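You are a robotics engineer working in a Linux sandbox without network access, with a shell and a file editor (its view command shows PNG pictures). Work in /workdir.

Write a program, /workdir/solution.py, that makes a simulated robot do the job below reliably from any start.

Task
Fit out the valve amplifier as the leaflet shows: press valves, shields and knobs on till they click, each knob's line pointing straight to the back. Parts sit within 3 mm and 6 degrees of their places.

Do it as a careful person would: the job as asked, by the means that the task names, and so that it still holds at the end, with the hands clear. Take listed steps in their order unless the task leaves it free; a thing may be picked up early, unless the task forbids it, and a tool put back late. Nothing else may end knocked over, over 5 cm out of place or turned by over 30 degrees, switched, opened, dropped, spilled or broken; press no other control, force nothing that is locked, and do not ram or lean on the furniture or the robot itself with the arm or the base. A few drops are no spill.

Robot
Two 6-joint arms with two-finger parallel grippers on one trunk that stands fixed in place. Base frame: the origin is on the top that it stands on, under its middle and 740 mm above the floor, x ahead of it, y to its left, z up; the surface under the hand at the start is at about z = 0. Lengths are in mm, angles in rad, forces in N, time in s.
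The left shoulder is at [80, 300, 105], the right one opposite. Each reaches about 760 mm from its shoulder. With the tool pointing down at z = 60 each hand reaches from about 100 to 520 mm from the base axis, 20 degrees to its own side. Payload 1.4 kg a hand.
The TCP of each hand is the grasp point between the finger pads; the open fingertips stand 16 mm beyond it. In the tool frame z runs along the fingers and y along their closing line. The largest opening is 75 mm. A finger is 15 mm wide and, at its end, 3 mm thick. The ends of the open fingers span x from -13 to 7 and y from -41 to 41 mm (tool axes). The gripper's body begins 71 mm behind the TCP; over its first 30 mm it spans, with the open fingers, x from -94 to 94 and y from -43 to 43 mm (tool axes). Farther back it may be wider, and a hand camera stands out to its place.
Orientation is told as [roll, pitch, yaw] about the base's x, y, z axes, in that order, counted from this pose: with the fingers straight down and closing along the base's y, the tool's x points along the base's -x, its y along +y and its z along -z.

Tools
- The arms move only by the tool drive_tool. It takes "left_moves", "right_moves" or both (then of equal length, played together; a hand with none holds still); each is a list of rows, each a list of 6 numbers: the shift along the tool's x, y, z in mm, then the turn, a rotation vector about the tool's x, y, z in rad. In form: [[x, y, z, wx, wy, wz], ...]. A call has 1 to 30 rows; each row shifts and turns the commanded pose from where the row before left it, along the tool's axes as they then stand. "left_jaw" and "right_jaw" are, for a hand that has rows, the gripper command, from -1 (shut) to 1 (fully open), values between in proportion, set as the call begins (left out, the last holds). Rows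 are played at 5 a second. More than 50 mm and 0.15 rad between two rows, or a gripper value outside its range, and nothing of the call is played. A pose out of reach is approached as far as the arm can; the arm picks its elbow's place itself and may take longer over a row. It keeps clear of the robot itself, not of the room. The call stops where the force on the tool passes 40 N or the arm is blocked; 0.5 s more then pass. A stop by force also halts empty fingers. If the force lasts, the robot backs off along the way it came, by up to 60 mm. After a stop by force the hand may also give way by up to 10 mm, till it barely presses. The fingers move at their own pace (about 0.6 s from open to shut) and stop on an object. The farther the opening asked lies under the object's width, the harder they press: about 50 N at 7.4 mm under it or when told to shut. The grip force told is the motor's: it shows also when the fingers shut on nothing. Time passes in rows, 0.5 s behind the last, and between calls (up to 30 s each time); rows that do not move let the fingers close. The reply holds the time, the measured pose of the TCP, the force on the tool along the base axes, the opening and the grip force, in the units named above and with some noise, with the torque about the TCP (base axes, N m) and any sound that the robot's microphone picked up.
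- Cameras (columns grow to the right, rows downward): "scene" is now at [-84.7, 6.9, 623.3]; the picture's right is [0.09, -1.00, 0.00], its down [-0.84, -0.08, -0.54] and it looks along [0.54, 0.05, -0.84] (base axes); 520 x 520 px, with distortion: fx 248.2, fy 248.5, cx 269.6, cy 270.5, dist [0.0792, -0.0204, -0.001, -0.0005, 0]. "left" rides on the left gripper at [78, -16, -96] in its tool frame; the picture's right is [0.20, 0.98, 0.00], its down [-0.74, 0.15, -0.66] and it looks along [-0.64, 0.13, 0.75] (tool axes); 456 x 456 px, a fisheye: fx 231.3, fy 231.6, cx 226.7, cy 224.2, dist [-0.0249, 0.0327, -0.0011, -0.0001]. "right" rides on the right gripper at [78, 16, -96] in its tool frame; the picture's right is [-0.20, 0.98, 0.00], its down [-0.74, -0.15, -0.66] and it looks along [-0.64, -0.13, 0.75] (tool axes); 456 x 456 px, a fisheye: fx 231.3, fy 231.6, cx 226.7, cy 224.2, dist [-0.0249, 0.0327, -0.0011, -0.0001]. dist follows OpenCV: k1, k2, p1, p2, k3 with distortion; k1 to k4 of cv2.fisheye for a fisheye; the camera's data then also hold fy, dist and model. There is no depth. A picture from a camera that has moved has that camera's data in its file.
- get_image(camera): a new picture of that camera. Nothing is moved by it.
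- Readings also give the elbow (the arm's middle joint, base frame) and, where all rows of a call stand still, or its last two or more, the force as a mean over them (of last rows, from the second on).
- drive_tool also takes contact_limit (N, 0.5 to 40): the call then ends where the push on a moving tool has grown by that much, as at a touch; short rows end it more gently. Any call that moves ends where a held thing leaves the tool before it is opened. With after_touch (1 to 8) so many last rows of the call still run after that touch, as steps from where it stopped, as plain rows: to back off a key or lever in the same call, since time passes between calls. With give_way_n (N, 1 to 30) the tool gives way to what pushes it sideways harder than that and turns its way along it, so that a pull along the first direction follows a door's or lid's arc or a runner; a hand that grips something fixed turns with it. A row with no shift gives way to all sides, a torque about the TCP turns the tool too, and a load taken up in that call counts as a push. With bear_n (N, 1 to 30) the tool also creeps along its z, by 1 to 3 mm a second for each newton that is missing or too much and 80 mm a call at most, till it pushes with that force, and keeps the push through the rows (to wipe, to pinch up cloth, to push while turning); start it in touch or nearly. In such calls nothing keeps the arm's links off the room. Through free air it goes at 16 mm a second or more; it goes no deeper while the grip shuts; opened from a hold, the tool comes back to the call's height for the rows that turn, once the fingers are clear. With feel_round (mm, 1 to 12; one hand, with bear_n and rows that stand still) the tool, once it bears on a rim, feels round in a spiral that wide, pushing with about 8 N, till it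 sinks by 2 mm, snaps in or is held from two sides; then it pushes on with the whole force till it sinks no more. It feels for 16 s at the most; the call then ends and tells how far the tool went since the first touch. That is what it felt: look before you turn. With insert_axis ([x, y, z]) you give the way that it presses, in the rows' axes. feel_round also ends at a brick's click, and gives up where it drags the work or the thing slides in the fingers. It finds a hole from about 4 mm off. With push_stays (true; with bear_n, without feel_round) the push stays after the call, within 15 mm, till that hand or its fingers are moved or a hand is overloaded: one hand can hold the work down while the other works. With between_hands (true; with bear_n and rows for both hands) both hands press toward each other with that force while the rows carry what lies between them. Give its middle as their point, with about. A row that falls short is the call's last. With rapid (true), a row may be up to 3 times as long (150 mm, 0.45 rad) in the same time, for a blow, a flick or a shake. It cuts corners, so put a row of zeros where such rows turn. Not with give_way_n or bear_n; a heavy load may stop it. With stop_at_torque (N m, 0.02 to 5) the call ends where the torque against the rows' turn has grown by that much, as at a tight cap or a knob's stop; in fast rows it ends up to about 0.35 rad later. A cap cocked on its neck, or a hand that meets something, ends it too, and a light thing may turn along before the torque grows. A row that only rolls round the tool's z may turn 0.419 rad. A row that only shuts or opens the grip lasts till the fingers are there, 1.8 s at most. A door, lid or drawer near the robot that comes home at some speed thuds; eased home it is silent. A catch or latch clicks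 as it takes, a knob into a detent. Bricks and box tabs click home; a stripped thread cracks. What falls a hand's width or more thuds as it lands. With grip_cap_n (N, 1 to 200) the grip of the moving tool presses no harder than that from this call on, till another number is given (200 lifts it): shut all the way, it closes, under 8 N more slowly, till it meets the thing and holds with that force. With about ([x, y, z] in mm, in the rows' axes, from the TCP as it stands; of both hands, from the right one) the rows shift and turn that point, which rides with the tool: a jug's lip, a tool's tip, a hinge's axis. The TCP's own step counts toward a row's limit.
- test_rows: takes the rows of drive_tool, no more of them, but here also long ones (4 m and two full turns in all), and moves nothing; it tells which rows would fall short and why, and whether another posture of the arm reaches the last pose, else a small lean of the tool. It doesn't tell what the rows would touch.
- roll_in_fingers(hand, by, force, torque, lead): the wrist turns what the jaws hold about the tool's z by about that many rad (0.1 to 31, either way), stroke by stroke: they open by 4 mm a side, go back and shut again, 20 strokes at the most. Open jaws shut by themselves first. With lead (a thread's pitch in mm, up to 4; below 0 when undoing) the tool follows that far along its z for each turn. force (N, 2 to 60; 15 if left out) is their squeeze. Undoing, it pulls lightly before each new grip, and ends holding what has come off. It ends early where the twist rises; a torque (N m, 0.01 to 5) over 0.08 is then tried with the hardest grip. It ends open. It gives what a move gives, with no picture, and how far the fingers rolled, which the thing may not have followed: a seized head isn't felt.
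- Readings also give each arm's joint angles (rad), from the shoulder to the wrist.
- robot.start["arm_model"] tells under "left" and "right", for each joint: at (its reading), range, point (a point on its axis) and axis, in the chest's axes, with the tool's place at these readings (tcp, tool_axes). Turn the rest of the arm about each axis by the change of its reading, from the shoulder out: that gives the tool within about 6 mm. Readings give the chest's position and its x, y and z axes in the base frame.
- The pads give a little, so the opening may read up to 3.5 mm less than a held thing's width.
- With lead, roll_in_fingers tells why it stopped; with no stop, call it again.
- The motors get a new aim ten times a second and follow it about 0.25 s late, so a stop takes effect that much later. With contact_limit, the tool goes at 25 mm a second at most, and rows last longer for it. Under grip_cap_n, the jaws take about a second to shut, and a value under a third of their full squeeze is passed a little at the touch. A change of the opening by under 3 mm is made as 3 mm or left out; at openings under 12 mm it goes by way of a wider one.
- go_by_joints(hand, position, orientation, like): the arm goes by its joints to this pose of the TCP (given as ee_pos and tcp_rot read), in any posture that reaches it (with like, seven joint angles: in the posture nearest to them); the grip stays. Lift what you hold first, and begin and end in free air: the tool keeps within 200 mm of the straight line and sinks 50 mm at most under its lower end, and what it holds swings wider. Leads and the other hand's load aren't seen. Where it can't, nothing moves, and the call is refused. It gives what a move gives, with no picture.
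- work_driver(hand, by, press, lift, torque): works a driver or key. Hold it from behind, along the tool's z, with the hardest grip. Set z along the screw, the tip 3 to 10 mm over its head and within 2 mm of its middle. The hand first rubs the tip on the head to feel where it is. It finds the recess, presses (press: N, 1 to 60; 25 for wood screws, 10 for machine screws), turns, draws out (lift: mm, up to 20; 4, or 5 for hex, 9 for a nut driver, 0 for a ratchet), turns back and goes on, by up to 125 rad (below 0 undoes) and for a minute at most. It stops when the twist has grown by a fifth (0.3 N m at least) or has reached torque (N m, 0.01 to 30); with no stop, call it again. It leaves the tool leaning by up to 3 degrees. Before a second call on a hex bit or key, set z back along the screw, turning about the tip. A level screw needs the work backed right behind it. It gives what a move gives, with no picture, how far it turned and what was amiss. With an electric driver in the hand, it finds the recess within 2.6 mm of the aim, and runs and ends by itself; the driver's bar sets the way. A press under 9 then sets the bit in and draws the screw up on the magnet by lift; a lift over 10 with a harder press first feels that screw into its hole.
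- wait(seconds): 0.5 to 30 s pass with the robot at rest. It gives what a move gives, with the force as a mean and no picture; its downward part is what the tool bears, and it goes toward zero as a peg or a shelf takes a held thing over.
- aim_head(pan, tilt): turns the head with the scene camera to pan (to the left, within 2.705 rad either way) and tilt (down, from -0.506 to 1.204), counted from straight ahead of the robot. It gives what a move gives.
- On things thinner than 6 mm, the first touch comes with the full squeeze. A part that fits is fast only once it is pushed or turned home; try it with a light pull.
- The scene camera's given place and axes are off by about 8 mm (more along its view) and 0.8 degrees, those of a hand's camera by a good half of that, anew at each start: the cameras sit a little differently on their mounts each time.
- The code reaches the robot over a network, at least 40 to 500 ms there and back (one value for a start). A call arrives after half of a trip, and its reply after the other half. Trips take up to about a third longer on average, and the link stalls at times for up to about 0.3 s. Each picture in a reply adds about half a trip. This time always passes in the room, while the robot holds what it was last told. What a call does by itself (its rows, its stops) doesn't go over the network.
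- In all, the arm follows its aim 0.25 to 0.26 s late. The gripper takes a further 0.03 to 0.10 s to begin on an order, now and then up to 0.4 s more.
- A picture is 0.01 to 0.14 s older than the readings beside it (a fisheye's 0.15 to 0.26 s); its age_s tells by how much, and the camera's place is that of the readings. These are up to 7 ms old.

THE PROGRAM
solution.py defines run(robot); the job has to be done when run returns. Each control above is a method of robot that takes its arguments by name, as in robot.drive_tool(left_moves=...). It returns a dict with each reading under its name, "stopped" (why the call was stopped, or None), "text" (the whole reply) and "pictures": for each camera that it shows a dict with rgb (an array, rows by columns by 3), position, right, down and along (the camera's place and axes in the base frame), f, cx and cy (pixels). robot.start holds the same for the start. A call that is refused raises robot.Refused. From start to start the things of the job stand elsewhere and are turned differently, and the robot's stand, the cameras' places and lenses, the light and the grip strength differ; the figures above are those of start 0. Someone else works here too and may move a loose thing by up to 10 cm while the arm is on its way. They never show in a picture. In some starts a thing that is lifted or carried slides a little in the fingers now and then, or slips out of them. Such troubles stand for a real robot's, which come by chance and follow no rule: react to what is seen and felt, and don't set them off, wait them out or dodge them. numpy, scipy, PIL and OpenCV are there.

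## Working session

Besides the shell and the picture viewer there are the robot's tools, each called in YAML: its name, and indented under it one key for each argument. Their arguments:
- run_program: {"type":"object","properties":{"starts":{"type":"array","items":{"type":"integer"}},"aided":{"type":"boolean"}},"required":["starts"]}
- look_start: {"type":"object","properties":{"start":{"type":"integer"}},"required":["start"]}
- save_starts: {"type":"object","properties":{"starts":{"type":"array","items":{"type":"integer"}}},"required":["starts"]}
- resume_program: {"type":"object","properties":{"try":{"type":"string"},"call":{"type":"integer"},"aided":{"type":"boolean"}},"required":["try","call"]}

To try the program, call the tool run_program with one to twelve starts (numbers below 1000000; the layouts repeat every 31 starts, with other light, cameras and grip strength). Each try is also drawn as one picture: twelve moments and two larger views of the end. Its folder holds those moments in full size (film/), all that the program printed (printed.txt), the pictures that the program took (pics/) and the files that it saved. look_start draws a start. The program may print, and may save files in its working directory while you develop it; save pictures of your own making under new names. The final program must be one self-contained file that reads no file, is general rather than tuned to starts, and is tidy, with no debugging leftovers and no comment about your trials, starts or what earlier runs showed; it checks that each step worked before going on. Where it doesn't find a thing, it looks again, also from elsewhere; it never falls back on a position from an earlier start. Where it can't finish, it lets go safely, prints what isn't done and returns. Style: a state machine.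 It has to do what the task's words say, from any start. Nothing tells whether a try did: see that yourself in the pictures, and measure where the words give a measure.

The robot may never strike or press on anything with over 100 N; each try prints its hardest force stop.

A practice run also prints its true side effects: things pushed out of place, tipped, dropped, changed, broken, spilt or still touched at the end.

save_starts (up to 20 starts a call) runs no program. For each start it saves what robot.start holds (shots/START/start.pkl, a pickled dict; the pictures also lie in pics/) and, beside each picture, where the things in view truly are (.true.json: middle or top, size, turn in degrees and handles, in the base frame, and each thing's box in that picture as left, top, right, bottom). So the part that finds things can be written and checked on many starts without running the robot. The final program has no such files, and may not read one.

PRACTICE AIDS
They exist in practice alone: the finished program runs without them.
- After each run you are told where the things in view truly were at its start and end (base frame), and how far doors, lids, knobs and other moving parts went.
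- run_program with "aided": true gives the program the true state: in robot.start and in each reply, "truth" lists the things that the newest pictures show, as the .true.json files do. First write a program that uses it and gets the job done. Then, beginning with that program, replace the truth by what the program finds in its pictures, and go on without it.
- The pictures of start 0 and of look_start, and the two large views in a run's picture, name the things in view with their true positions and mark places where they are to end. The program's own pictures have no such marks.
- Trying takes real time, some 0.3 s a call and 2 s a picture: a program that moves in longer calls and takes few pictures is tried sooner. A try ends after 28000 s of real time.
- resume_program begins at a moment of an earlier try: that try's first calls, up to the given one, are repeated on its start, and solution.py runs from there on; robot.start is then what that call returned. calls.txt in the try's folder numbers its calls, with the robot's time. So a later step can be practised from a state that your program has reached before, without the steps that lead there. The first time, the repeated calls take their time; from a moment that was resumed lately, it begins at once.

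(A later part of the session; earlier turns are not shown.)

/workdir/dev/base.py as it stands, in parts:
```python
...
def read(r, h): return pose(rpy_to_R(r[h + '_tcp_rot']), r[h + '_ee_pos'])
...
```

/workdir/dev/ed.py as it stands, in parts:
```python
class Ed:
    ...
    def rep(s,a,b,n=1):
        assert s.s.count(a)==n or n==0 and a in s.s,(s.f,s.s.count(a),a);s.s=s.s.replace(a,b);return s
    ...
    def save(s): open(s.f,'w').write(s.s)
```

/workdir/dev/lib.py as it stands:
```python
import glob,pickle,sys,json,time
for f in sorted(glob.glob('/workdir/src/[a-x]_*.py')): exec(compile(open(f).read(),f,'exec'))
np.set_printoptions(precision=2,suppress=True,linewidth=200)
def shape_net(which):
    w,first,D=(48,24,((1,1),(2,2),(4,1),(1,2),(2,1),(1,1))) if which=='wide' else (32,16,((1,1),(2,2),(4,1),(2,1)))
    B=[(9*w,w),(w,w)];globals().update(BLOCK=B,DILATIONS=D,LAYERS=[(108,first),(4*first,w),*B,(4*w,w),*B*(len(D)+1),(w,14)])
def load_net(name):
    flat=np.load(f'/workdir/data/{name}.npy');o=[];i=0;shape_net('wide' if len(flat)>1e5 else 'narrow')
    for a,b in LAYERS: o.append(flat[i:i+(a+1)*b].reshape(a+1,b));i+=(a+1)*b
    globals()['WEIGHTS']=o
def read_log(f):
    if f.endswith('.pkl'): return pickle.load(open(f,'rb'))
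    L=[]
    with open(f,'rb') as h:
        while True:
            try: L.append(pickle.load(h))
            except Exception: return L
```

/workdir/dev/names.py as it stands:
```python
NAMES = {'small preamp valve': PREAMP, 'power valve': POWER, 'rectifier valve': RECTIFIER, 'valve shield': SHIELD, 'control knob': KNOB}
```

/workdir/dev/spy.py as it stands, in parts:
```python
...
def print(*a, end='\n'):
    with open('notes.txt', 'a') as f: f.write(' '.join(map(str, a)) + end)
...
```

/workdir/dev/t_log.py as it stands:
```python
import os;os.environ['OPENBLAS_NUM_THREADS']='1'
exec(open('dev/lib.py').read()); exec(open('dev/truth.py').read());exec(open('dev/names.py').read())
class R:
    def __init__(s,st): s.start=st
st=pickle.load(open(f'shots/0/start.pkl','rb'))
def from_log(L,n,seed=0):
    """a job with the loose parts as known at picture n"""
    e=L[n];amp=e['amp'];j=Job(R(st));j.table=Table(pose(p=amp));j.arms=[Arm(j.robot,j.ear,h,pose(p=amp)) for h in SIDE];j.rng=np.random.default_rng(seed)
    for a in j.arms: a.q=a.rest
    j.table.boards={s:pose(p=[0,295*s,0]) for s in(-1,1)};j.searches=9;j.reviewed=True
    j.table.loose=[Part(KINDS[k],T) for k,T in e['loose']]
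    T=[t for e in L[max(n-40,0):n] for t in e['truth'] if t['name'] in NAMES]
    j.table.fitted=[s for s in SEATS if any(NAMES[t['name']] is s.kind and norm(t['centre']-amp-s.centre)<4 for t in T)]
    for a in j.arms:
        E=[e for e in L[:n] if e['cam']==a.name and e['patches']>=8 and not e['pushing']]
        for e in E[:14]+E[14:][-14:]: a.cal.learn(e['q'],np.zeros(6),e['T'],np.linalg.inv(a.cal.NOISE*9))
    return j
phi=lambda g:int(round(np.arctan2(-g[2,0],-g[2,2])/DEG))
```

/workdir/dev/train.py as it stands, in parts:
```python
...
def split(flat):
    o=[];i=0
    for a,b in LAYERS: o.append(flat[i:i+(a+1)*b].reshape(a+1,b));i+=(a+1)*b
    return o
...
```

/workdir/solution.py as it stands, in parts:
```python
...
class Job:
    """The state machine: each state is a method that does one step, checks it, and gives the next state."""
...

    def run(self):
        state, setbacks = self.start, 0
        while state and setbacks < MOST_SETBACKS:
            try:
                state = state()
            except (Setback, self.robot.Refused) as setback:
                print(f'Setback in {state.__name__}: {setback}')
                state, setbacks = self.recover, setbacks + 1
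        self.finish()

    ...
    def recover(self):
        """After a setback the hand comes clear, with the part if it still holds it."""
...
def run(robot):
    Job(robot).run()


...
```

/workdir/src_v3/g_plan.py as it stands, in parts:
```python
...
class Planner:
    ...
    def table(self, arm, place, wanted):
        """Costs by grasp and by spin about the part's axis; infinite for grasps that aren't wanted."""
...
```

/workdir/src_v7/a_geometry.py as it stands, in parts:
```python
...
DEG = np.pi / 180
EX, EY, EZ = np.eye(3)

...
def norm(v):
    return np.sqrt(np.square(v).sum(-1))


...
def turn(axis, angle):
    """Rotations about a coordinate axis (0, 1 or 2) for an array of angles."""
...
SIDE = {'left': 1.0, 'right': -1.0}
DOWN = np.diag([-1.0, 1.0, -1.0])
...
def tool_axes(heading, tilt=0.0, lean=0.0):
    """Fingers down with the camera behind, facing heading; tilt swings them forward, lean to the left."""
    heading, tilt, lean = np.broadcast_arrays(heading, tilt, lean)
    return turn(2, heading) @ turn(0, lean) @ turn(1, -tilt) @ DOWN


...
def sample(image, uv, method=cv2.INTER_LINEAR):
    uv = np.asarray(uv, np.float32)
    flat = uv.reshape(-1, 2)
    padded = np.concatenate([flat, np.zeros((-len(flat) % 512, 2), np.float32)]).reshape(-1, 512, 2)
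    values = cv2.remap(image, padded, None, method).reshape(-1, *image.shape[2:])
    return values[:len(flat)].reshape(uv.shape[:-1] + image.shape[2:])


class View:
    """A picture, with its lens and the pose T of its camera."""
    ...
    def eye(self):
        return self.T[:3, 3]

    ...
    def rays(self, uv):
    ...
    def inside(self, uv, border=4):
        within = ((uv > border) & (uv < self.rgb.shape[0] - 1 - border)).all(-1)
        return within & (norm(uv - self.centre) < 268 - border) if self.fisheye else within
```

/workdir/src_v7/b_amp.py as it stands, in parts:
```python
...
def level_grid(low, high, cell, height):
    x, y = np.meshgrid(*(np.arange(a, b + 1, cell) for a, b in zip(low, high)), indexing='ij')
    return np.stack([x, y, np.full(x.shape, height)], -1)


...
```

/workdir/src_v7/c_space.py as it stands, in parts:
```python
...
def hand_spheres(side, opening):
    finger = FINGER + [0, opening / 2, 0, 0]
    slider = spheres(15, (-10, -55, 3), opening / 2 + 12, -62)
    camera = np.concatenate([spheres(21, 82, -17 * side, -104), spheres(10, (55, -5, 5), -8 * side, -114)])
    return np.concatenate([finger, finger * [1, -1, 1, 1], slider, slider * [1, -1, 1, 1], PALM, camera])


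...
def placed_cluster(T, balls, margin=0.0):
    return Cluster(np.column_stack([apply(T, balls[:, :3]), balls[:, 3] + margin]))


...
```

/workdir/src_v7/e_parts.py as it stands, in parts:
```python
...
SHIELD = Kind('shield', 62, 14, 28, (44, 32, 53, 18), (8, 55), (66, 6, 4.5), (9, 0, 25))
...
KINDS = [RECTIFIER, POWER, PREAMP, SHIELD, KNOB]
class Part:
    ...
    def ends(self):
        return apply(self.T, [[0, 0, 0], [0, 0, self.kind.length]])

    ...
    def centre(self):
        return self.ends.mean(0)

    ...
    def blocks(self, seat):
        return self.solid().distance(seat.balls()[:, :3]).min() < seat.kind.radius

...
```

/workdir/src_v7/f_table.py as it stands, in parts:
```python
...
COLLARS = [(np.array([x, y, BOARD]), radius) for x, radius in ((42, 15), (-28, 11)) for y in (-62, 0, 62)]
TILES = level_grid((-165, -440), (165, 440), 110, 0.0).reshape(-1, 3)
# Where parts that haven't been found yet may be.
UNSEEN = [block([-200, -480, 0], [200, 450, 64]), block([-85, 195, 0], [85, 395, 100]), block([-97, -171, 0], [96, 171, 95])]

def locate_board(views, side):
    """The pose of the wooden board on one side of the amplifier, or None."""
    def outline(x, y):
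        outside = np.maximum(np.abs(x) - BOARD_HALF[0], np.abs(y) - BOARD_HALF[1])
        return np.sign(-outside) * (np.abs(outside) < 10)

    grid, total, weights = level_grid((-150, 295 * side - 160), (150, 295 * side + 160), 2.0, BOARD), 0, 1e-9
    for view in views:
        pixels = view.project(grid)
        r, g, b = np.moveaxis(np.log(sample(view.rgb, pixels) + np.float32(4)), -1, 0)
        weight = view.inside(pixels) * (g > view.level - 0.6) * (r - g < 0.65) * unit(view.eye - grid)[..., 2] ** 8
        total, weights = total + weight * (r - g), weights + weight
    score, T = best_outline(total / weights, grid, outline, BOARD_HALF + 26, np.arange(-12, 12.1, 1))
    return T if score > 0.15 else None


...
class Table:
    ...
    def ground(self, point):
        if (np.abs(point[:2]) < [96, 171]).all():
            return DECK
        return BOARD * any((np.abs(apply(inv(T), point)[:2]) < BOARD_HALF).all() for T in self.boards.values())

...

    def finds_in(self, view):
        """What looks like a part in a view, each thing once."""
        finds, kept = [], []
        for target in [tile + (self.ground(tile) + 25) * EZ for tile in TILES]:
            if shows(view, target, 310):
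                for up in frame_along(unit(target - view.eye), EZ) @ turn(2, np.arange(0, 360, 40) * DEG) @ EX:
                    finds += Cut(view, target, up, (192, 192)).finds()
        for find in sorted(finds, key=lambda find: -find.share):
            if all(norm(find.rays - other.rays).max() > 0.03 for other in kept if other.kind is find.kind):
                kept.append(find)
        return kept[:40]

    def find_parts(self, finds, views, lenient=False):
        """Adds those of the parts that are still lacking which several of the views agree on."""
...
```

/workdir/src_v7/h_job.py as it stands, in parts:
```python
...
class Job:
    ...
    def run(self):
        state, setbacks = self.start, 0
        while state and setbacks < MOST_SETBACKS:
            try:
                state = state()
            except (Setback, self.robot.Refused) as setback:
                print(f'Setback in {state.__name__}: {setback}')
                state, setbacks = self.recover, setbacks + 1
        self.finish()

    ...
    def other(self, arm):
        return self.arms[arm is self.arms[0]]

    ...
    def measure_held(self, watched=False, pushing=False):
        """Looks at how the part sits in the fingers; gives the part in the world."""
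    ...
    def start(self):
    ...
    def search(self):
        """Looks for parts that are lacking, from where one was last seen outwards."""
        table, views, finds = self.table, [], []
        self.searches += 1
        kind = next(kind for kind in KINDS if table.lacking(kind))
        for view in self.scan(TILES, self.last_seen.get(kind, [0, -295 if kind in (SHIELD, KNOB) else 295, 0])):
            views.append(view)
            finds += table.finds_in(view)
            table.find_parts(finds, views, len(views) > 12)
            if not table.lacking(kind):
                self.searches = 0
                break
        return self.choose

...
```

```bash
cd /workdir && sed -n 140,239p src/a_geometry.py; sed -n 1,99p src/b_amp.py | cut -c1-170
```

```text
    roll = np.arctan2((x * np.cross(normal, z)).sum(-1), -(x * normal).sum(-1))
    reach, height = norm(wrist[..., :2]) - 20 - 74 * np.cos(pitch), wrist[..., 2] + 74 * np.sin(pitch)
    span = np.hypot(reach, height)
    cosine = (upper ** 2 + span ** 2 - fore ** 2) / (2 * upper * span)
    shoulder = np.arctan2(reach, height) - np.arccos(np.clip(cosine, -1, 1))
    slope = np.arctan2(upper * np.cos(shoulder) - height, reach - upper * np.sin(shoulder)) + bend
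    return np.stack([azimuth, shoulder, slope - shoulder, pitch - slope, yaw, roll], -1)


def joint_margin(q):
    """The room within the joints' ranges; it also ends where the wrist nears the base axis, over which the arm swings round."""
    upper, fore, hand = np.moveaxis(np.cumsum(q[..., 1:4], -1), -1, 0)
    wrist = 20 + 264 * np.sin(upper) + 245 * np.cos(fore) + 60 * np.sin(fore) + 74 * np.cos(hand)
    return np.minimum(np.minimum(q - JOINT_LOW, JOINT_HIGH - q).min(-1), (wrist - 55) / 300)


def tool_axes(heading, tilt=0.0, lean=0.0):
    """Fingers down with the camera behind, facing heading; tilt swings them forward, lean to the left."""
    heading, tilt, lean = np.broadcast_arrays(heading, tilt, lean)
    return turn(2, heading) @ turn(0, lean) @ turn(1, -tilt) @ DOWN


def camera_mount(side):
    along, right = unit([-0.6433, 0.1332 * side, 0.7539]), np.array([0.203 * side, 0.9792, 0])
    right = unit(right - along * (along @ right))
    return pose(np.column_stack([right, np.cross(along, right), along]), [78.25, -16.2 * side, -96.1])


# ---------------------------------------------------------------- cameras

def given_pose(picture):
    u, _, vt = np.linalg.svd(np.column_stack([picture['right'], picture['down'], picture['along']]))
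    return pose(u @ vt, picture['position'])


def sample(image, uv, method=cv2.INTER_LINEAR):
    uv = np.asarray(uv, np.float32)
    flat = uv.reshape(-1, 2)
    padded = np.concatenate([flat, np.zeros((-len(flat) % 512, 2), np.float32)]).reshape(-1, 512, 2)
    values = cv2.remap(image, padded, None, method).reshape(-1, *image.shape[2:])
    return values[:len(flat)].reshape(uv.shape[:-1] + image.shape[2:])


class View:
    """A picture, with its lens and the pose T of its camera."""

    def __init__(self, picture, T):
        self.rgb, self.T = np.asarray(picture['rgb']), T
        self.focal = np.array([picture['f'], picture['fy']])
        self.centre = np.array([picture['cx'], picture['cy']])
        self.dist = np.asarray(picture['dist'], float)
        self.fisheye = picture['model'] == 'fisheye'
        self.level = np.log(self.rgb[::4, ::4] + np.float32(10)).mean()

    @property
    def eye(self):
        return self.T[:3, 3]

    def within(self, frame):
        """The same view, told in another frame."""
        view = copy.copy(self)
        view.T = inv(frame) @ self.T
        return view

    def project(self, X, T=None):
        T = self.T if T is None else T
        c, k = (np.asarray(X, float) - T[:3, 3]) @ T[:3, :3], self.dist
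        if self.fisheye:
            r = norm(c[..., :2]) + 1e-9
            t = np.arctan2(r, c[..., 2])
            t2 = np.minimum(t * t, 2.5)
            ab = c[..., :2] * (t * (1 + t2 * (k[0] + t2 * (k[1] + t2 * (k[2] + t2 * k[3])))) / r)[..., None]
        else:
            ab = c[..., :2] / np.maximum(c[..., 2:], 1e-3)
            r2 = np.minimum(np.square(ab).sum(-1, keepdims=True), 3.0)
            tangential = k[[3, 2]]
            ab = ab * (1 + r2 * (k[0] + r2 * (k[1] + r2 * k[4])) + 2 * (ab @ tangential)[..., None]) + r2 * tangential
        return ab * self.focal + self.centre

    def rays(self, uv):
        ab, k = (np.asarray(uv, float) - self.centre) / self.focal, self.dist
        if self.fisheye:
            r = norm(ab)[..., None] + 1e-9
            t = r
            for _ in range(6):
                t2 = t * t
                t = r / (1 + t2 * (k[0] + t2 * (k[1] + t2 * (k[2] + t2 * k[3]))))
            d = np.concatenate([ab / r * np.sin(t), np.cos(t)], -1)
        else:
            ab = cv2.undistortPoints(ab.reshape(-1, 1, 2), np.eye(3), k).reshape(ab.shape)
            d = unit(np.concatenate([ab, np.ones_like(ab[..., :1])], -1))
        return d @ self.T[:3, :3].T

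    def on_plane(self, uv, z):
        d = self.rays(uv)
        return self.eye + d * (z - self.eye[2]) / d[..., 2:]

    def inside(self, uv, border=4):
        within = ((uv > border) & (uv < self.rgb.shape[0] - 1 - border)).all(-1)
        return within & (norm(uv - self.centre) < 268 - border) if self.fisheye else within


# ---------------------------------------------------------------- the amplifier
# The world frame sits on the table under the middle of the chassis, x towards its back.

DECK = 55.0
LARGE_SOCKETS = [np.array([56.0, y, DECK + 12]) for y in (55, 0, -55)]
SMALL_SOCKETS = [np.array([0.0, y, DECK + 8]) for y in (55, 0, -55)]
SHAFTS = [np.array([-60.0, y, DECK + 16]) for y in (105, 35, -35, -105)]

# The lettering on the deck, one bit a cell, seen from above with the back at the top.
PRINT_CELL, PRINT_CORNER, PRINT_SHAPE = 0.5, np.array([48.0, 170.0]), (290, 680)
PRINT_BITS = (
    'c-rmU&uZgF9Kdm@G8rGts6EvSinWj6WiK|?TE~5j?Hf4cP=~mYf}y%B6}>xgA7NjhAR(xFaIF^z$p{sEizR%BOdU<-Ke0z!Y>?_6y8ONi*_~PT'
    'gJwn!URG<4gCGckAP9o~<JzmQ-OVUoe&I=OMK%3-;{B<q`f8||Rz;Z8_3!bC%GJfmB0u^NJX7y6(X7>wKFlQb=M5@QZPZEL=SQ0f8g#}uyjY{N'
    '#pSKWyX(sqyy)>_foi$YdV;w67?ZON8n<qrcz1K99(laHLsI_bdlRnijkn8>TXYg_mrtg2=oZ*hbA##|w3(vG7M-MMoEvTZgv#}MOg3oJNKyU;'
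    'jZ<`h@}qCY!l1Lj<b1vSuzfLed2fSS^NA-RCI3NrvqgP`X|zU(9M0UoUJgpv98aF+Kd9GU6xT-;?UxNIlE9@~RPCEGmHzeXRM2@L+>S6;5-s@V'
    '1wjx5K@bE%5ClOG1VIq=r6(A=oc_dz$0HF%hAu9DbwpG~#_>@_5H=_|9@^zOR2Xf1OSoRS#%bTsM0SbwGM_FQahNOgFKirDlT#{bI#ns9(|M$?'
    'r_(dXh)<C1+LOK&m|{LuzCEP_Y9;D3)l7f3xm1C0B0_D^r#^N3fYLlBA0T`h3<Ha(mZFH)ltpn(ist^z_k*XYo(Bz6)OoP2Fh$!tG~G#2#I;5g'
    '`Mz%l6E_daB`IoC+oEc$sGiTFSdzNwRodwf*T{uxTXdnQCWBURieB1w;5fG98u?z1MvAVMAEtZCZ&6EKqFR56I(bncMV+C)I;e)oKWxz&#){Gv'
    'oK=RI@AM6^Ik|b#*Qd{WJG53)lrTm6%L~nQpYjx;IhAON>PmY5yW2fw(7v1V=D#`-NK$Qc<PBGqX}mq<7253zeYbBIdC`4^?OLtf?Y{53hT$Cx'
    '?e*Gid7&C9>QGmdkAj}mv4kaA5F8=B_fJF)f}sCNl~R=%ea(GfMj!ZsD8^m(?M;(?nuAOVzU{&lmXTWQs53421`$aO7CmPlyf_;bM%g{BblB%k'
    'npVN(qbiHy4tw2AyC5nwGAQXVqt<m%^b?CBpJimd;GXhf2DL2~t#pc_?9m8L1{I55DY?p^>_b<gSoH54gnduV_t~5O1X=KX41ypCf*=TjAP9mW'
    '2!bF8f*=TjAP9mW2!f!0R^{|kW}?SgWkKJKwP{FAUsuV?M7b=LxUcG5vLB^_J<fc@5xpiF`)HIljp;D5wC$86X&52p-Twbsz|+3(Wl=k%L*^ka'
    'j1^LwTfN=HJ9>+Zo^}9rK1Y2!45SW=N<?Z}yBXXJ?w2UpiwZjW&KqP<=M!N+MQnv$SPcfXm*@|R1L(=wA9tDM_ZwI2hdyC(LFIH$w^OKfeUH%9'
    '^Zw-v=8tEiEb25=gWXdx{tP`|qUu4^i$<A+_->5!m_<9wJ>4xIMb~#r^uY3MZ$9d=GsIo+zcUX>;!1-^udMp+kNEZ&8Q=eE?LYm=$7UAwf0KgS'
    'E{j&vD<y3PeKMW<w>Jl#9i)R-qs%9f(Q$>E?4DL6I-JwpD~cynoGsqoP<=0YRjrOP_o?==)JDubSSpn@GfEiLQp7NR%^g4?2!bH!3-51D_+x+')
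# Patches of the print that are matched: x, y, half height, half width.
PATCHES = np.array(
    [(-9.6, y, 8, w) for y, w in ((140, 16), (122, 14), (104, 16))]
    + [(-9.6, y, 6, w) for y, w in ((-104, 16), (-122, 14), (-140, 16))]
    + [(31, y, 5, w) for y, w in ((55, 21), (0, 17), (-55, 17))]
    + [(-23, y, 5.5, 9) for y in (55, 0, -55)]
    + [(-83.5, y, 6, w) for y, w in ((105, 14), (35, 14), (-35, 19), (-105, 20))]
    + [p for _, y, _ in SHAFTS for p in ((-44.5, y, 5.5, 13), (-61, y + 16, 15, 5.5), (-61, y - 16, 15, 5.5))])


def deck_grid(pad=0):
    x, y = np.meshgrid(*(PRINT_CORNER[i] - PRINT_CELL * np.arange(-pad, PRINT_SHAPE[i] + pad) for i in (0, 1)),
                       indexing='ij')
    return np.stack([x, y, np.full_like(x, DECK)], -1)


def draw_print():
    bits = np.unpackbits(np.frombuffer(zlib.decompress(base64.b85decode(PRINT_BITS)), np.uint8))
    ink, grid = bits.reshape(PRINT_SHAPE).astype(float), deck_grid()
    for shaft in SHAFTS:
        for angle in np.arange(-135, 136, 27) * DEG:
            tick = np.abs((grid - shaft) @ turn(2, angle) - 17.5 * EX) / PRINT_CELL
            ink += np.clip(3.5 - tick[..., 0], 0, 1) * np.clip(1.3 - tick[..., 1], 0, 1)
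    return cv2.GaussianBlur(ink.astype(np.float32), (0, 0), 0.8)


PRINT = draw_print()


def peak(scores):
    """The best score of a table and its row and column, to a fraction of a cell."""
    _, best, _, (c, r) = cv2.minMaxLoc(scores)
    if not (0 < r < scores.shape[0] - 1 and 0 < c < scores.shape[1] - 1):
        return -1.0, np.zeros(2)
    vertex = [0.5 * (a - b) / min(a + b - 2 * best, -1e-9) for a, _, b in (scores[r - 1:r + 2, c], scores[r, c - 1:c + 2])]
    return best, np.array([r, c]) + vertex


def patch_scores(view, T, search):
    """For each patch in a view whose pose is about T: its place, and how well it fits at each shift up to search."""
    pad = int(search / PRINT_CELL)
    seen = sample(view.rgb[..., 1].astype(np.float32), view.project(deck_grid(pad), T), cv2.INTER_CUBIC)
    ink = cv2.GaussianBlur(PRINT, (0, 0), 1.5) if search > 5 else PRINT
    for patch in PATCHES:
        place = np.array([*patch[:2], DECK])
        if view.inside(view.project(place, T), 5):
            (r0, c0), (r1, c1) = (np.round((PRINT_CORNER - patch[:2] + s * patch[2:]) / PRINT_CELL).astype(int)
                                  for s in (-1, 1))
            yield place, cv2.matchTemplate(seen[r0:r1 + 2 * pad, c0:c1 + 2 * pad], ink[r0:r1, c0:c1], cv2.TM_CCOEFF_NORMED)


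def match_print(view, T, search):
    """The places on the deck and in the picture of the patches that are found."""
    places, pixels = [], []
    for place, scores in patch_scores(view, T, search):
        score, at = peak(scores)
        if score > 0.55:
            places.append(place)
            pixels.append(view.project(place - [*(at * PRINT_CELL - search), 0], T))
    return np.reshape(places, (-1, 3)), np.reshape(pixels, (-1, 2))


def print_shift(view, search=60):
    """The shift of a roughly known camera that most patches agree on."""
    votes = np.zeros((int(2 * search / PRINT_CELL) + 1,) * 2, np.float32)
    for _, scores in patch_scores(view, view.T, search):
        votes += cv2.dilate((scores - 0.45).clip(0), np.ones((17, 17)))
    return np.array([*(peak(cv2.GaussianBlur(votes, (0, 0), 4))[1] * PRINT_CELL - search), 0])


def track_print(view, spread):
    """Refines a view's pose, known to the covariance spread, on the print.
```

```bash
cd /workdir && cat > dev/t_far.py <<'EOF'
exec(open('dev/lib.py').read());exec(open('dev/names.py').read())
LAY=pickle.load(open('data/layouts.tab','rb'))
import re
for f in sorted(glob.glob('data/0[23]*_*.log')):
    L=read_log(f);n=int(re.search(r'start(\d+)',f)[1]);amp,parts=LAY[n%31];seen=[]
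    for i,e in enumerate(L):
        for t in e['truth']:
            if t['name'] not in NAMES: continue
            c=np.array(t['centre'])-e['amp'];k=NAMES[t['name']]
            if c[2]>50 or e['held'] and e['held'][0]==k.name: continue
            if any(nm==t['name'] and norm(c-cc)<25 for nm,cc,_,_ in parts): continue
            if any(kk is k and norm(c-cc)<25 for kk,cc in seen): continue
            seen.append((k,c))
            planned=any(KINDS[kk] is k and norm(Part(k,T).centre-c)<25 for kk,T in (L[min(i+1,len(L)-1)]['loose']+e['loose']))
            if not planned: print(f[5:-4],i,e['tag'],k.name[:6],c.round().astype(int).tolist(),t['tilt'],'FAR' if abs(c[0])>190 or abs(c[1])>470 else '')
EOF
python3 dev/t_far.py 2>&1 | awk '{print}' | column -c 220 | head -80
```

```text
bash: column: command not found
```

```bash
cd /workdir && python3 dev/t_far.py > /tmp/far.txt 2>&1; wc -l /tmp/far.txt; grep -c FAR /tmp/far.txt; grep -v '^022' /tmp/far.txt | paste - - | cut -c1-170 | head -70
```

```text
25 /tmp/far.txt
3
023_start12 68 inspect power  [87, 272, 22] 105 	024_start36 0 calibrate knob [-114, -327, 9] 0 
024_start42 221 inspect shield [166, -275, 14] 90 	024_start42 221 inspect shield [180, -107, 14] 90 
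025_start72 50 lift power  [-91, 339, 22] 79 	025_start72 144 search preamp [-95, 277, 10] 90 
026_start129 0 calibrate knob [-114, -327, 9] 0 	026_start148 2 calibrate preamp [-150, 341, 10] 91 
032_start165 51 lift power  [-91, 339, 22] 79 	032_start179 4 calibrate preamp [-150, 341, 10] 91 
033_start191 0 calibrate knob [-114, -327, 9] 0 	033_start196 51 lift power  [-91, 339, 22] 79 
036_start232 187 put_down shield [145, -247, 14] 90 	
```

```bash
cd /workdir && grep FAR /tmp/far.txt; for f in runs/02[2-9]_*/notes.txt runs/03*/notes.txt; do n=$(grep -c 'left the tool\|slipped from' $f); [ $n -gt 0 ] && echo $f $n $(tail -2 $f | head -1 | cut -c1-60) "|" $(grep -h 'Setback.*\(left the tool\|slipped from\)' $f | sed 's/.*Setback in \([a-z_]*\).*/\1/' | tr '\n' ' '); done; ls -d runs/02[2-9]_* runs/03* | wc -l; grep -h 'HEARD(thud\|HEARD([a-oq-z]' runs/02[2-9]_*/notes.txt runs/03*/notes.txt | grep -o 'HEARD([^)]*)' | sed 's/#[0-9]*//' | sort | uniq -c
```

```text
022_start100 384 inspect shield [-211, 71, 14] 90 FAR
022_start103 438 inspect shield [273, 795, -724] 90 FAR
022_start107 405 pick shield [369, -249, 14] 90 FAR
runs/022_start101/notes.txt 2 ENOUGH fitted 7 | lift
runs/024_start47/notes.txt 2 ENOUGH fitted 8 | align
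runs/025_start72/notes.txt 2 All valves, shields and knobs are fitted. | carry
120
      1 HEARD(thud recover )
```

```bash
cd /workdir && python3 - <<'EOF'
exec(open('dev/ed.py').read())
e=Ed('src/f_table.py')
e.rep("""TILES = level_grid((-165, -440), (165, 440), 110, 0.0).reshape(-1, 3)
""","""TILES = level_grid((-165, -440), (165, 440), 110, 0.0).reshape(-1, 3)
WIDER_TILES = level_grid((-275, -550), (275, 550), 110, 0.0).reshape(-1, 3)
""")
e.rep('''    def finds_in(self, view):
        """What looks like a part in a view, each thing once."""''','''    def finds_in(self, view, tiles=TILES):
        """What looks like a part on the tiles that a view shows, each thing once."""''')
e.rep("for tile in TILES]:\n            if shows","for tile in tiles]:\n            if shows")
e.save()
e=Ed('h')
e.rep('''        """Looks for parts that are lacking, from where one was last seen outwards."""''','''        """Looks for parts that are lacking, from where one was last seen outwards; a repeated search takes in more of the table."""''')
e.rep("finds += table.finds_in(view)\n","finds += table.finds_in(view, WIDER_TILES if self.searches > 1 else TILES)\n")
e.rep("except (Setback, self.robot.Refused) as setback:","except (Setback, self.robot.Refused, np.linalg.LinAlgError) as setback:")
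e.save()
EOF
cat dev/t_again.py | head -30; cat > dev/t_wide.py <<'EOF'
exec(open('dev/t_log.py').read())
def view_of(e):
    p=dict(e['pic']);p['rgb']=cv2.imdecode(np.frombuffer(e['jpg'],np.uint8),1);v=View(p,e['T']);v.tool=e['tool'];v.doubt=1.4
    v.hand=placed_cluster(e['tool'],hand_spheres(SIDE[e['cam']],e['opening']));return v
for f in sys.argv[1:]:
    L=read_log(f);S=[i for i,e in enumerate(L) if e['tag']=='survey'];views=[view_of(L[i]) for i in S];out=f[5:-4]
    for tiles in (TILES,WIDER_TILES):
        j=from_log(L,S[-1]+1);t=j.table;n=len(t.loose);t0=time.time()
        finds=[x for v in views for x in t.finds_in(v,tiles)];dt=(time.time()-t0)/len(views)
        t.lacking=lambda *k:1
        t.find_parts(finds,views,True)
        out+=f' | {n} known, {len(finds)} finds {dt:.1f}s/view extra: '+str([(p.kind.name[:6],p.centre.round().astype(int).tolist()) for p in t.loose[n:]])
    print(out,flush=True)
EOF
(python3 dev/t_wide.py data/036_start23[0-4].log > /tmp/w0.txt 2>&1 &); timeout 550 python3 dev/t_wide.py data/036_start23[5-9].log; sleep 8; cat /tmp/w0.txt
```

```text
# usage: t_again.py net log... : repeats each inspection with the logged pictures
exec(open('dev/t_log.py').read());load_net(sys.argv[1]);V=os.environ.get('V');RES=[]
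for f in sys.argv[2:]:
    L=read_log(f);cur=[]
    for i,e in enumerate(L):
        if e['tag']=='inspect': cur.append(i);continue
        if cur and e['tag']=='pick':
            tip=apply(e['tool'],48*EZ);amp=e['amp'];views=[view_of(L[k]) for k in cur[-7:]];tb=Table(pose(p=amp));tb.boards={s:pose(p=[0,295*s,0]) for s in(-1,1)}
            k,T=min(L[cur[-1]]['loose'],key=lambda p:norm(Part(KINDS[p[0]],p[1]).centre-tip));part=Part(KINDS[k],T)
            ts=[t for j in cur for t in L[j]['truth'] if NAMES.get(t['name']) is part.kind and norm(t['centre']-amp-part.centre)<30]
            if ts and (part.kind is KNOB or not os.environ.get('K')):
                t=min(ts[::-1],key=lambda t:round(norm(t['centre']-amp-part.centre)/8));p,sup,lead=tb.any_way_up(part,views);d=p.centre-t['centre']+amp
                RES.append([k,t['tilt']>5,norm(d[:2]),abs(d[2]),abs(p.tilt/DEG-t['tilt']),lead,sup.mean()])
                fin=min((Part(KINDS[a],b) for a,b in e['loose']),key=lambda q:norm(q.centre-p.centre));flip=fin.axis@p.axis<0
                if V or RES[-1][4]>8 or flip or lead<1.45 and t['tilt']>5: print(f[5:],i,part.kind.name,len(views),d.round(1),f"t{p.tilt/DEG:.0f}/{t['tilt']} lead {lead:.1f}",sup,'FLIP'*int(flip))
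        cur=[]
R_=np.array(RES,float)
for i,k in enumerate(KINDS):
  for ly in (0,1):
    r=R_[(R_[:,0]==i)&(R_[:,1]==ly)]
    if len(r): print(k.name[:6],ly,len(r),*[np.percentile(r[:,c],[50,90,100]) for c in(2,3,4)],'lead',np.percentile(r[:,5],[0,10,50]),'sup',np.percentile(r[:,6],[0,10,50]))
036_start235 | 13 known, 233 finds 0.7s/view extra: [('preamp', [-47, 271, 62])] | 13 known, 248 finds 1.0s/view extra: [('preamp', [-47, 271, 62])]
036_start236 | 13 known, 229 finds 0.8s/view extra: [] | 13 known, 238 finds 1.0s/view extra: []
036_start237 | 13 known, 251 finds 0.7s/view extra: [('knob', [16, -316, 67]), ('knob', [-94, -402, 60])] | 13 known, 265 finds 1.3s/view extra: [('knob', [16, -316, 67]), ('knob', [-94, -402, 60])]
036_start238 | 13 known, 295 finds 0.7s/view extra: [] | 13 known, 301 finds 0.9s/view extra: []
036_start239 | 13 known, 238 finds 0.7s/view extra: [] | 13 known, 256 finds 1.0s/view extra: []
036_start230 | 13 known, 256 finds 0.9s/view extra: [] | 13 known, 268 finds 1.1s/view extra: []
036_start231 | 13 known, 296 finds 0.7s/view extra: [] | 13 known, 301 finds 1.1s/view extra: []
036_start232 | 13 known, 251 finds 0.8s/view extra: [('knob', [-19, -259, 41]), ('shield', [53, -379, 24])] | 13 known, 268 finds 1.1s/view extra: [('knob', [-19, -259, 41]), ('shield', [53, -379, 24])]
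036_start233 | 13 known, 252 finds 0.7s/view extra: [] | 13 known, 261 finds 1.1s/view extra: []
036_start234 | 13 known, 240 finds 0.6s/view extra: [('shield', [64, -299, 32])] | 13 known, 248 finds 1.0s/view extra: [('shield', [64, -299, 32])]
```

```bash
cd /workdir && python3 - <<'EOF'
exec(open('dev/ed.py').read())
e=Ed('src/f_table.py')
e.rep("""TILES = level_grid((-165, -440), (165, 440), 110, 0.0).reshape(-1, 3)
WIDER""","""# The cameras are aimed at the tiles; their pictures are searched a tile farther out.
TILES = level_grid((-165, -440), (165, 440), 110, 0.0).reshape(-1, 3)
WIDER""")
e.rep('''    def finds_in(self, view, tiles=TILES):
        """What looks like a part on the tiles that a view shows, each thing once."""''','''    def finds_in(self, view):
        """What looks like a part in a view, each thing once."""''')
e.rep("for tile in tiles]:\n            if shows","for tile in WIDER_TILES]:\n            if shows")
e.save()
e=Ed('h')
e.rep('''outwards; a repeated search takes in more of the table."""''','''outwards."""''')
e.rep("finds += table.finds_in(view, WIDER_TILES if self.searches > 1 else TILES)\n","finds += table.finds_in(view)\n")
e.rep("except (Setback, self.robot.Refused, np.linalg.LinAlgError) as setback:","except (Setback, self.robot.Refused, ValueError) as setback:")
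e.rep('''    def run(self):
        state, setbacks''','''    def run(self):
        """A step that fails, is refused or can't fit its measurements leads to the state recover."""
        state, setbacks''')
e.save()
EOF
python3 build.py; diff -r src src_v7; python3 -m pyflakes solution.py 2>&1 | head; grep -n "on_plane\|\.rays(" src/*.py | cut -c1-140
```

```text
diff -r src/f_table.py src_v7/f_table.py
7d6
< # The cameras are aimed at the tiles; their pictures are searched a tile farther out.
9d7
< WIDER_TILES = level_grid((-275, -550), (275, 550), 110, 0.0).reshape(-1, 3)
110c108
<         for target in [tile + (self.ground(tile) + 25) * EZ for tile in WIDER_TILES]:
---
>         for target in [tile + (self.ground(tile) + 25) * EZ for tile in TILES]:
diff -r src/h_job.py src_v7/h_job.py
19d18
<         """A step that fails, is refused or can't fit its measurements leads to the state recover."""
24c23
<             except (Setback, self.robot.Refused, ValueError) as setback:
---
>             except (Setback, self.robot.Refused) as setback:
python3.13: No module named pyflakes
src/a_geometry.py:233:    def on_plane(self, uv, z):
src/a_geometry.py:234:        d = self.rays(uv)
```

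```bash
cd /workdir && cat > dev/unused.py <<'EOF'
import ast,collections
src=open('solution.py').read();t=ast.parse(src);used=collections.Counter();defs=[]
for n in ast.walk(t):
    if isinstance(n,ast.Name):
        if isinstance(n.ctx,ast.Load): used[n.id]+=1
        else: defs.append((n.id,n.lineno))
    elif isinstance(n,ast.Attribute):
        if isinstance(n.ctx,ast.Load): used[n.attr]+=1
        else: defs.append((n.attr,n.lineno))
    elif isinstance(n,(ast.FunctionDef,ast.ClassDef)): defs.append((n.name,n.lineno))
    elif isinstance(n,ast.alias): defs.append(((n.asname or n.name).split('.')[0],n.lineno))
print([(a,l) for a,l in defs if not used[a] and not a.startswith('_')])
for f in ast.walk(t):
    if isinstance(f,ast.FunctionDef):
        loads={n.id for n in ast.walk(f) if isinstance(n,ast.Name) and isinstance(n.ctx,ast.Load)}
        st={n.id for n in ast.walk(f) if isinstance(n,ast.Name) and isinstance(n.ctx,ast.Store)}|{a.arg for a in f.args.args}
        u=[x for x in st-loads if x not in('_','self')]
        if u: print(f.name,f.lineno,u)
print('long',[(i+1,len(l)) for i,l in enumerate(src.split('\n')) if len(l)>134])
EOF
python3 dev/unused.py; grep -n "on_plane\|\.rays(" dev/*.py | cut -c1-80 | head; grep -n "tool_axes(" src/*.py | cut -c1-150; grep -n "level_grid(\|peak(" src/*.py | wc -l
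```

```text
[('on_plane', 233), ('EY', 15)]
locate_board 1269 ['b']
long [(1386, 135), (2046, 135), (2100, 140)]
dev/base.py:130:def on_plane(p, T, uv, z):
dev/train.py:33:        near=rng.random()<.25 and not e.get('own',1);uv=rng.norm
dev/train.py:106:                r=v.rays(rng.uniform(50,400,2));t=v.eye+r*np.cl
dev/train_v0.py:59:                r=v.rays(rng.uniform(50,400,2));t=v.eye+r*np.
dev/truth.py:15:    B=np.concatenate(B+([e['others']] if 'others' in e else []))
src/a_geometry.py:156:def tool_axes(heading, tilt=0.0, lean=0.0):
src/d_arm.py:33:        self.rest = solve_joints(pose(tool_axes(0.9 * self.side, 0.6), turn(2, 0.9 * self.side) @ [260, 0, 250]))
src/e_parts.py:20:    return Grip(width, 50, pose(tool_axes(0, tilt), height[:, None] * EZ) @ pose(p=3 * EX - depth[:, None] * EZ),
10
```

```bash
cd /workdir && python3 - <<'EOF'
exec(open('dev/ed.py').read())
s=open('src/a_geometry.py').read()
a=s.index("    def rays(self, uv):");b=s.index("    def inside(self, uv")
open('dev/rays.py','w').write("class _R:\n"+s[a:b]+"View.rays,View.on_plane=_R.rays,_R.on_plane\n")
s=s[:a]+s[b:]
s=s.replace("EX, EY, EZ = np.eye(3)","EX, _, EZ = np.eye(3)")
s=s.replace('''def tool_axes(heading, tilt=0.0, lean=0.0):
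    """Fingers down with the camera behind, facing heading; tilt swings them forward, lean to the left."""
    heading, tilt, lean = np.broadcast_arrays(heading, tilt, lean)
    return turn(2, heading) @ turn(0, lean) @ turn(1, -tilt) @ DOWN''','''def tool_axes(heading, tilt):
    """Fingers down with the camera behind, facing heading; tilt swings them forward."""
    return turn(2, heading) @ turn(1, -tilt) @ DOWN''')
s='''"""Fits out the valve amplifier: rectifier, power valves, preamp valves, their shields and the knobs, in that order.

The arms' readings are too rough for the job, so the hand cameras first calibrate them on the print of the deck. The
parts are then found by a small network, and each is picked, watched into its seat by both cameras, and pressed till
it clicks. The state machine is the class Job."""

'''+s
open('src/a_geometry.py','w').write(s)
open('dev/lib.py','a').write("exec(open('/workdir/dev/rays.py').read());EY=np.eye(3)[1]\n")
e=Ed('src/f_table.py');e.rep("r, g, b = np.moveaxis(np.log(sample(view.rgb, pixels)","r, g, _ = np.moveaxis(np.log(sample(view.rgb, pixels)");e.save()
EOF
python3 build.py; python3 dev/unused.py; for l in $(awk 'length>134{print NR}' solution.py); do sed -n ${l}p solution.py | cut -c1-200; done; head -8 solution.py; ls src; python3 dev/t_plan.py 13 22 | cut -c1-200
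```

```text
[]
long [(1373, 135), (2033, 135), (2087, 140)]
                    if np.sort(support)[:-1].sum() > (0.3 if lenient else 0.6) and -5 < part.centre[2] - self.ground(part.centre) < 65:
        stands = not self.ear.clicked and weak and (kind is SHIELD or self.measure_held(True, True).ends[0, 2] < level + kind.sunk - 2)
            if not any(other.kind is SHIELD and other is not seat and other.blocks(seat) for other in self.table.fitted + self.table.loose):
"""Fits out the valve amplifier: rectifier, power valves, preamp valves, their shields and the knobs, in that order.

The arms' readings are too rough for the job, so the hand cameras first calibrate them on the print of the deck. The
parts are then found by a small network, and each is picked, watched into its seat by both cameras, and pressed till
it clicks. The state machine is the class Job."""

import base64
import copy
a_geometry.py
b_amp.py
c_space.py
d_arm.py
e_parts.py
f_sight.py
f_table.py
g_plan.py
h_job.py
w_weights.py
13: preL(l20@-112 rest90) preL(l14@56) 13 legs 14 14s
22: knoL(r8@0) 13 legs 13 11s
```

```bash
cd /workdir && python3 - <<'EOF'
exec(open('dev/ed.py').read())
e=Ed('src/f_table.py')
e.rep("""                    if np.sort(support)[:-1].sum() > (0.3 if lenient else 0.6) and -5 < part.centre[2] - self.ground(part.centre) < 65:
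""","""                    height = part.centre[2] - self.ground(part.centre)
                    if np.sort(support)[:-1].sum() > (0.3 if lenient else 0.6) and -5 < height < 65:
""");e.save()
e=Ed('h')
e.rep("""        stands = not self.ear.clicked and weak and (kind is SHIELD or self.measure_held(True, True).ends[0, 2] < level + kind.sunk - 2)
""","""        stands = not self.ear.clicked and weak and \\
            (kind is SHIELD or self.measure_held(True, True).ends[0, 2] < level + kind.sunk - 2)
""")
e.rep("""            if not any(other.kind is SHIELD and other is not seat and other.blocks(seat) for other in self.table.fitted + self.table.loose):
""","""            shields = [other for other in self.table.fitted + self.table.loose if other.kind is SHIELD and other is not seat]
            if not any(shield.blocks(seat) for shield in shields):
""");e.save()
EOF
python3 build.py; python3 dev/unused.py; rm -rf src_v8; cp -r src src_v8
```

```text
[]
long []
```

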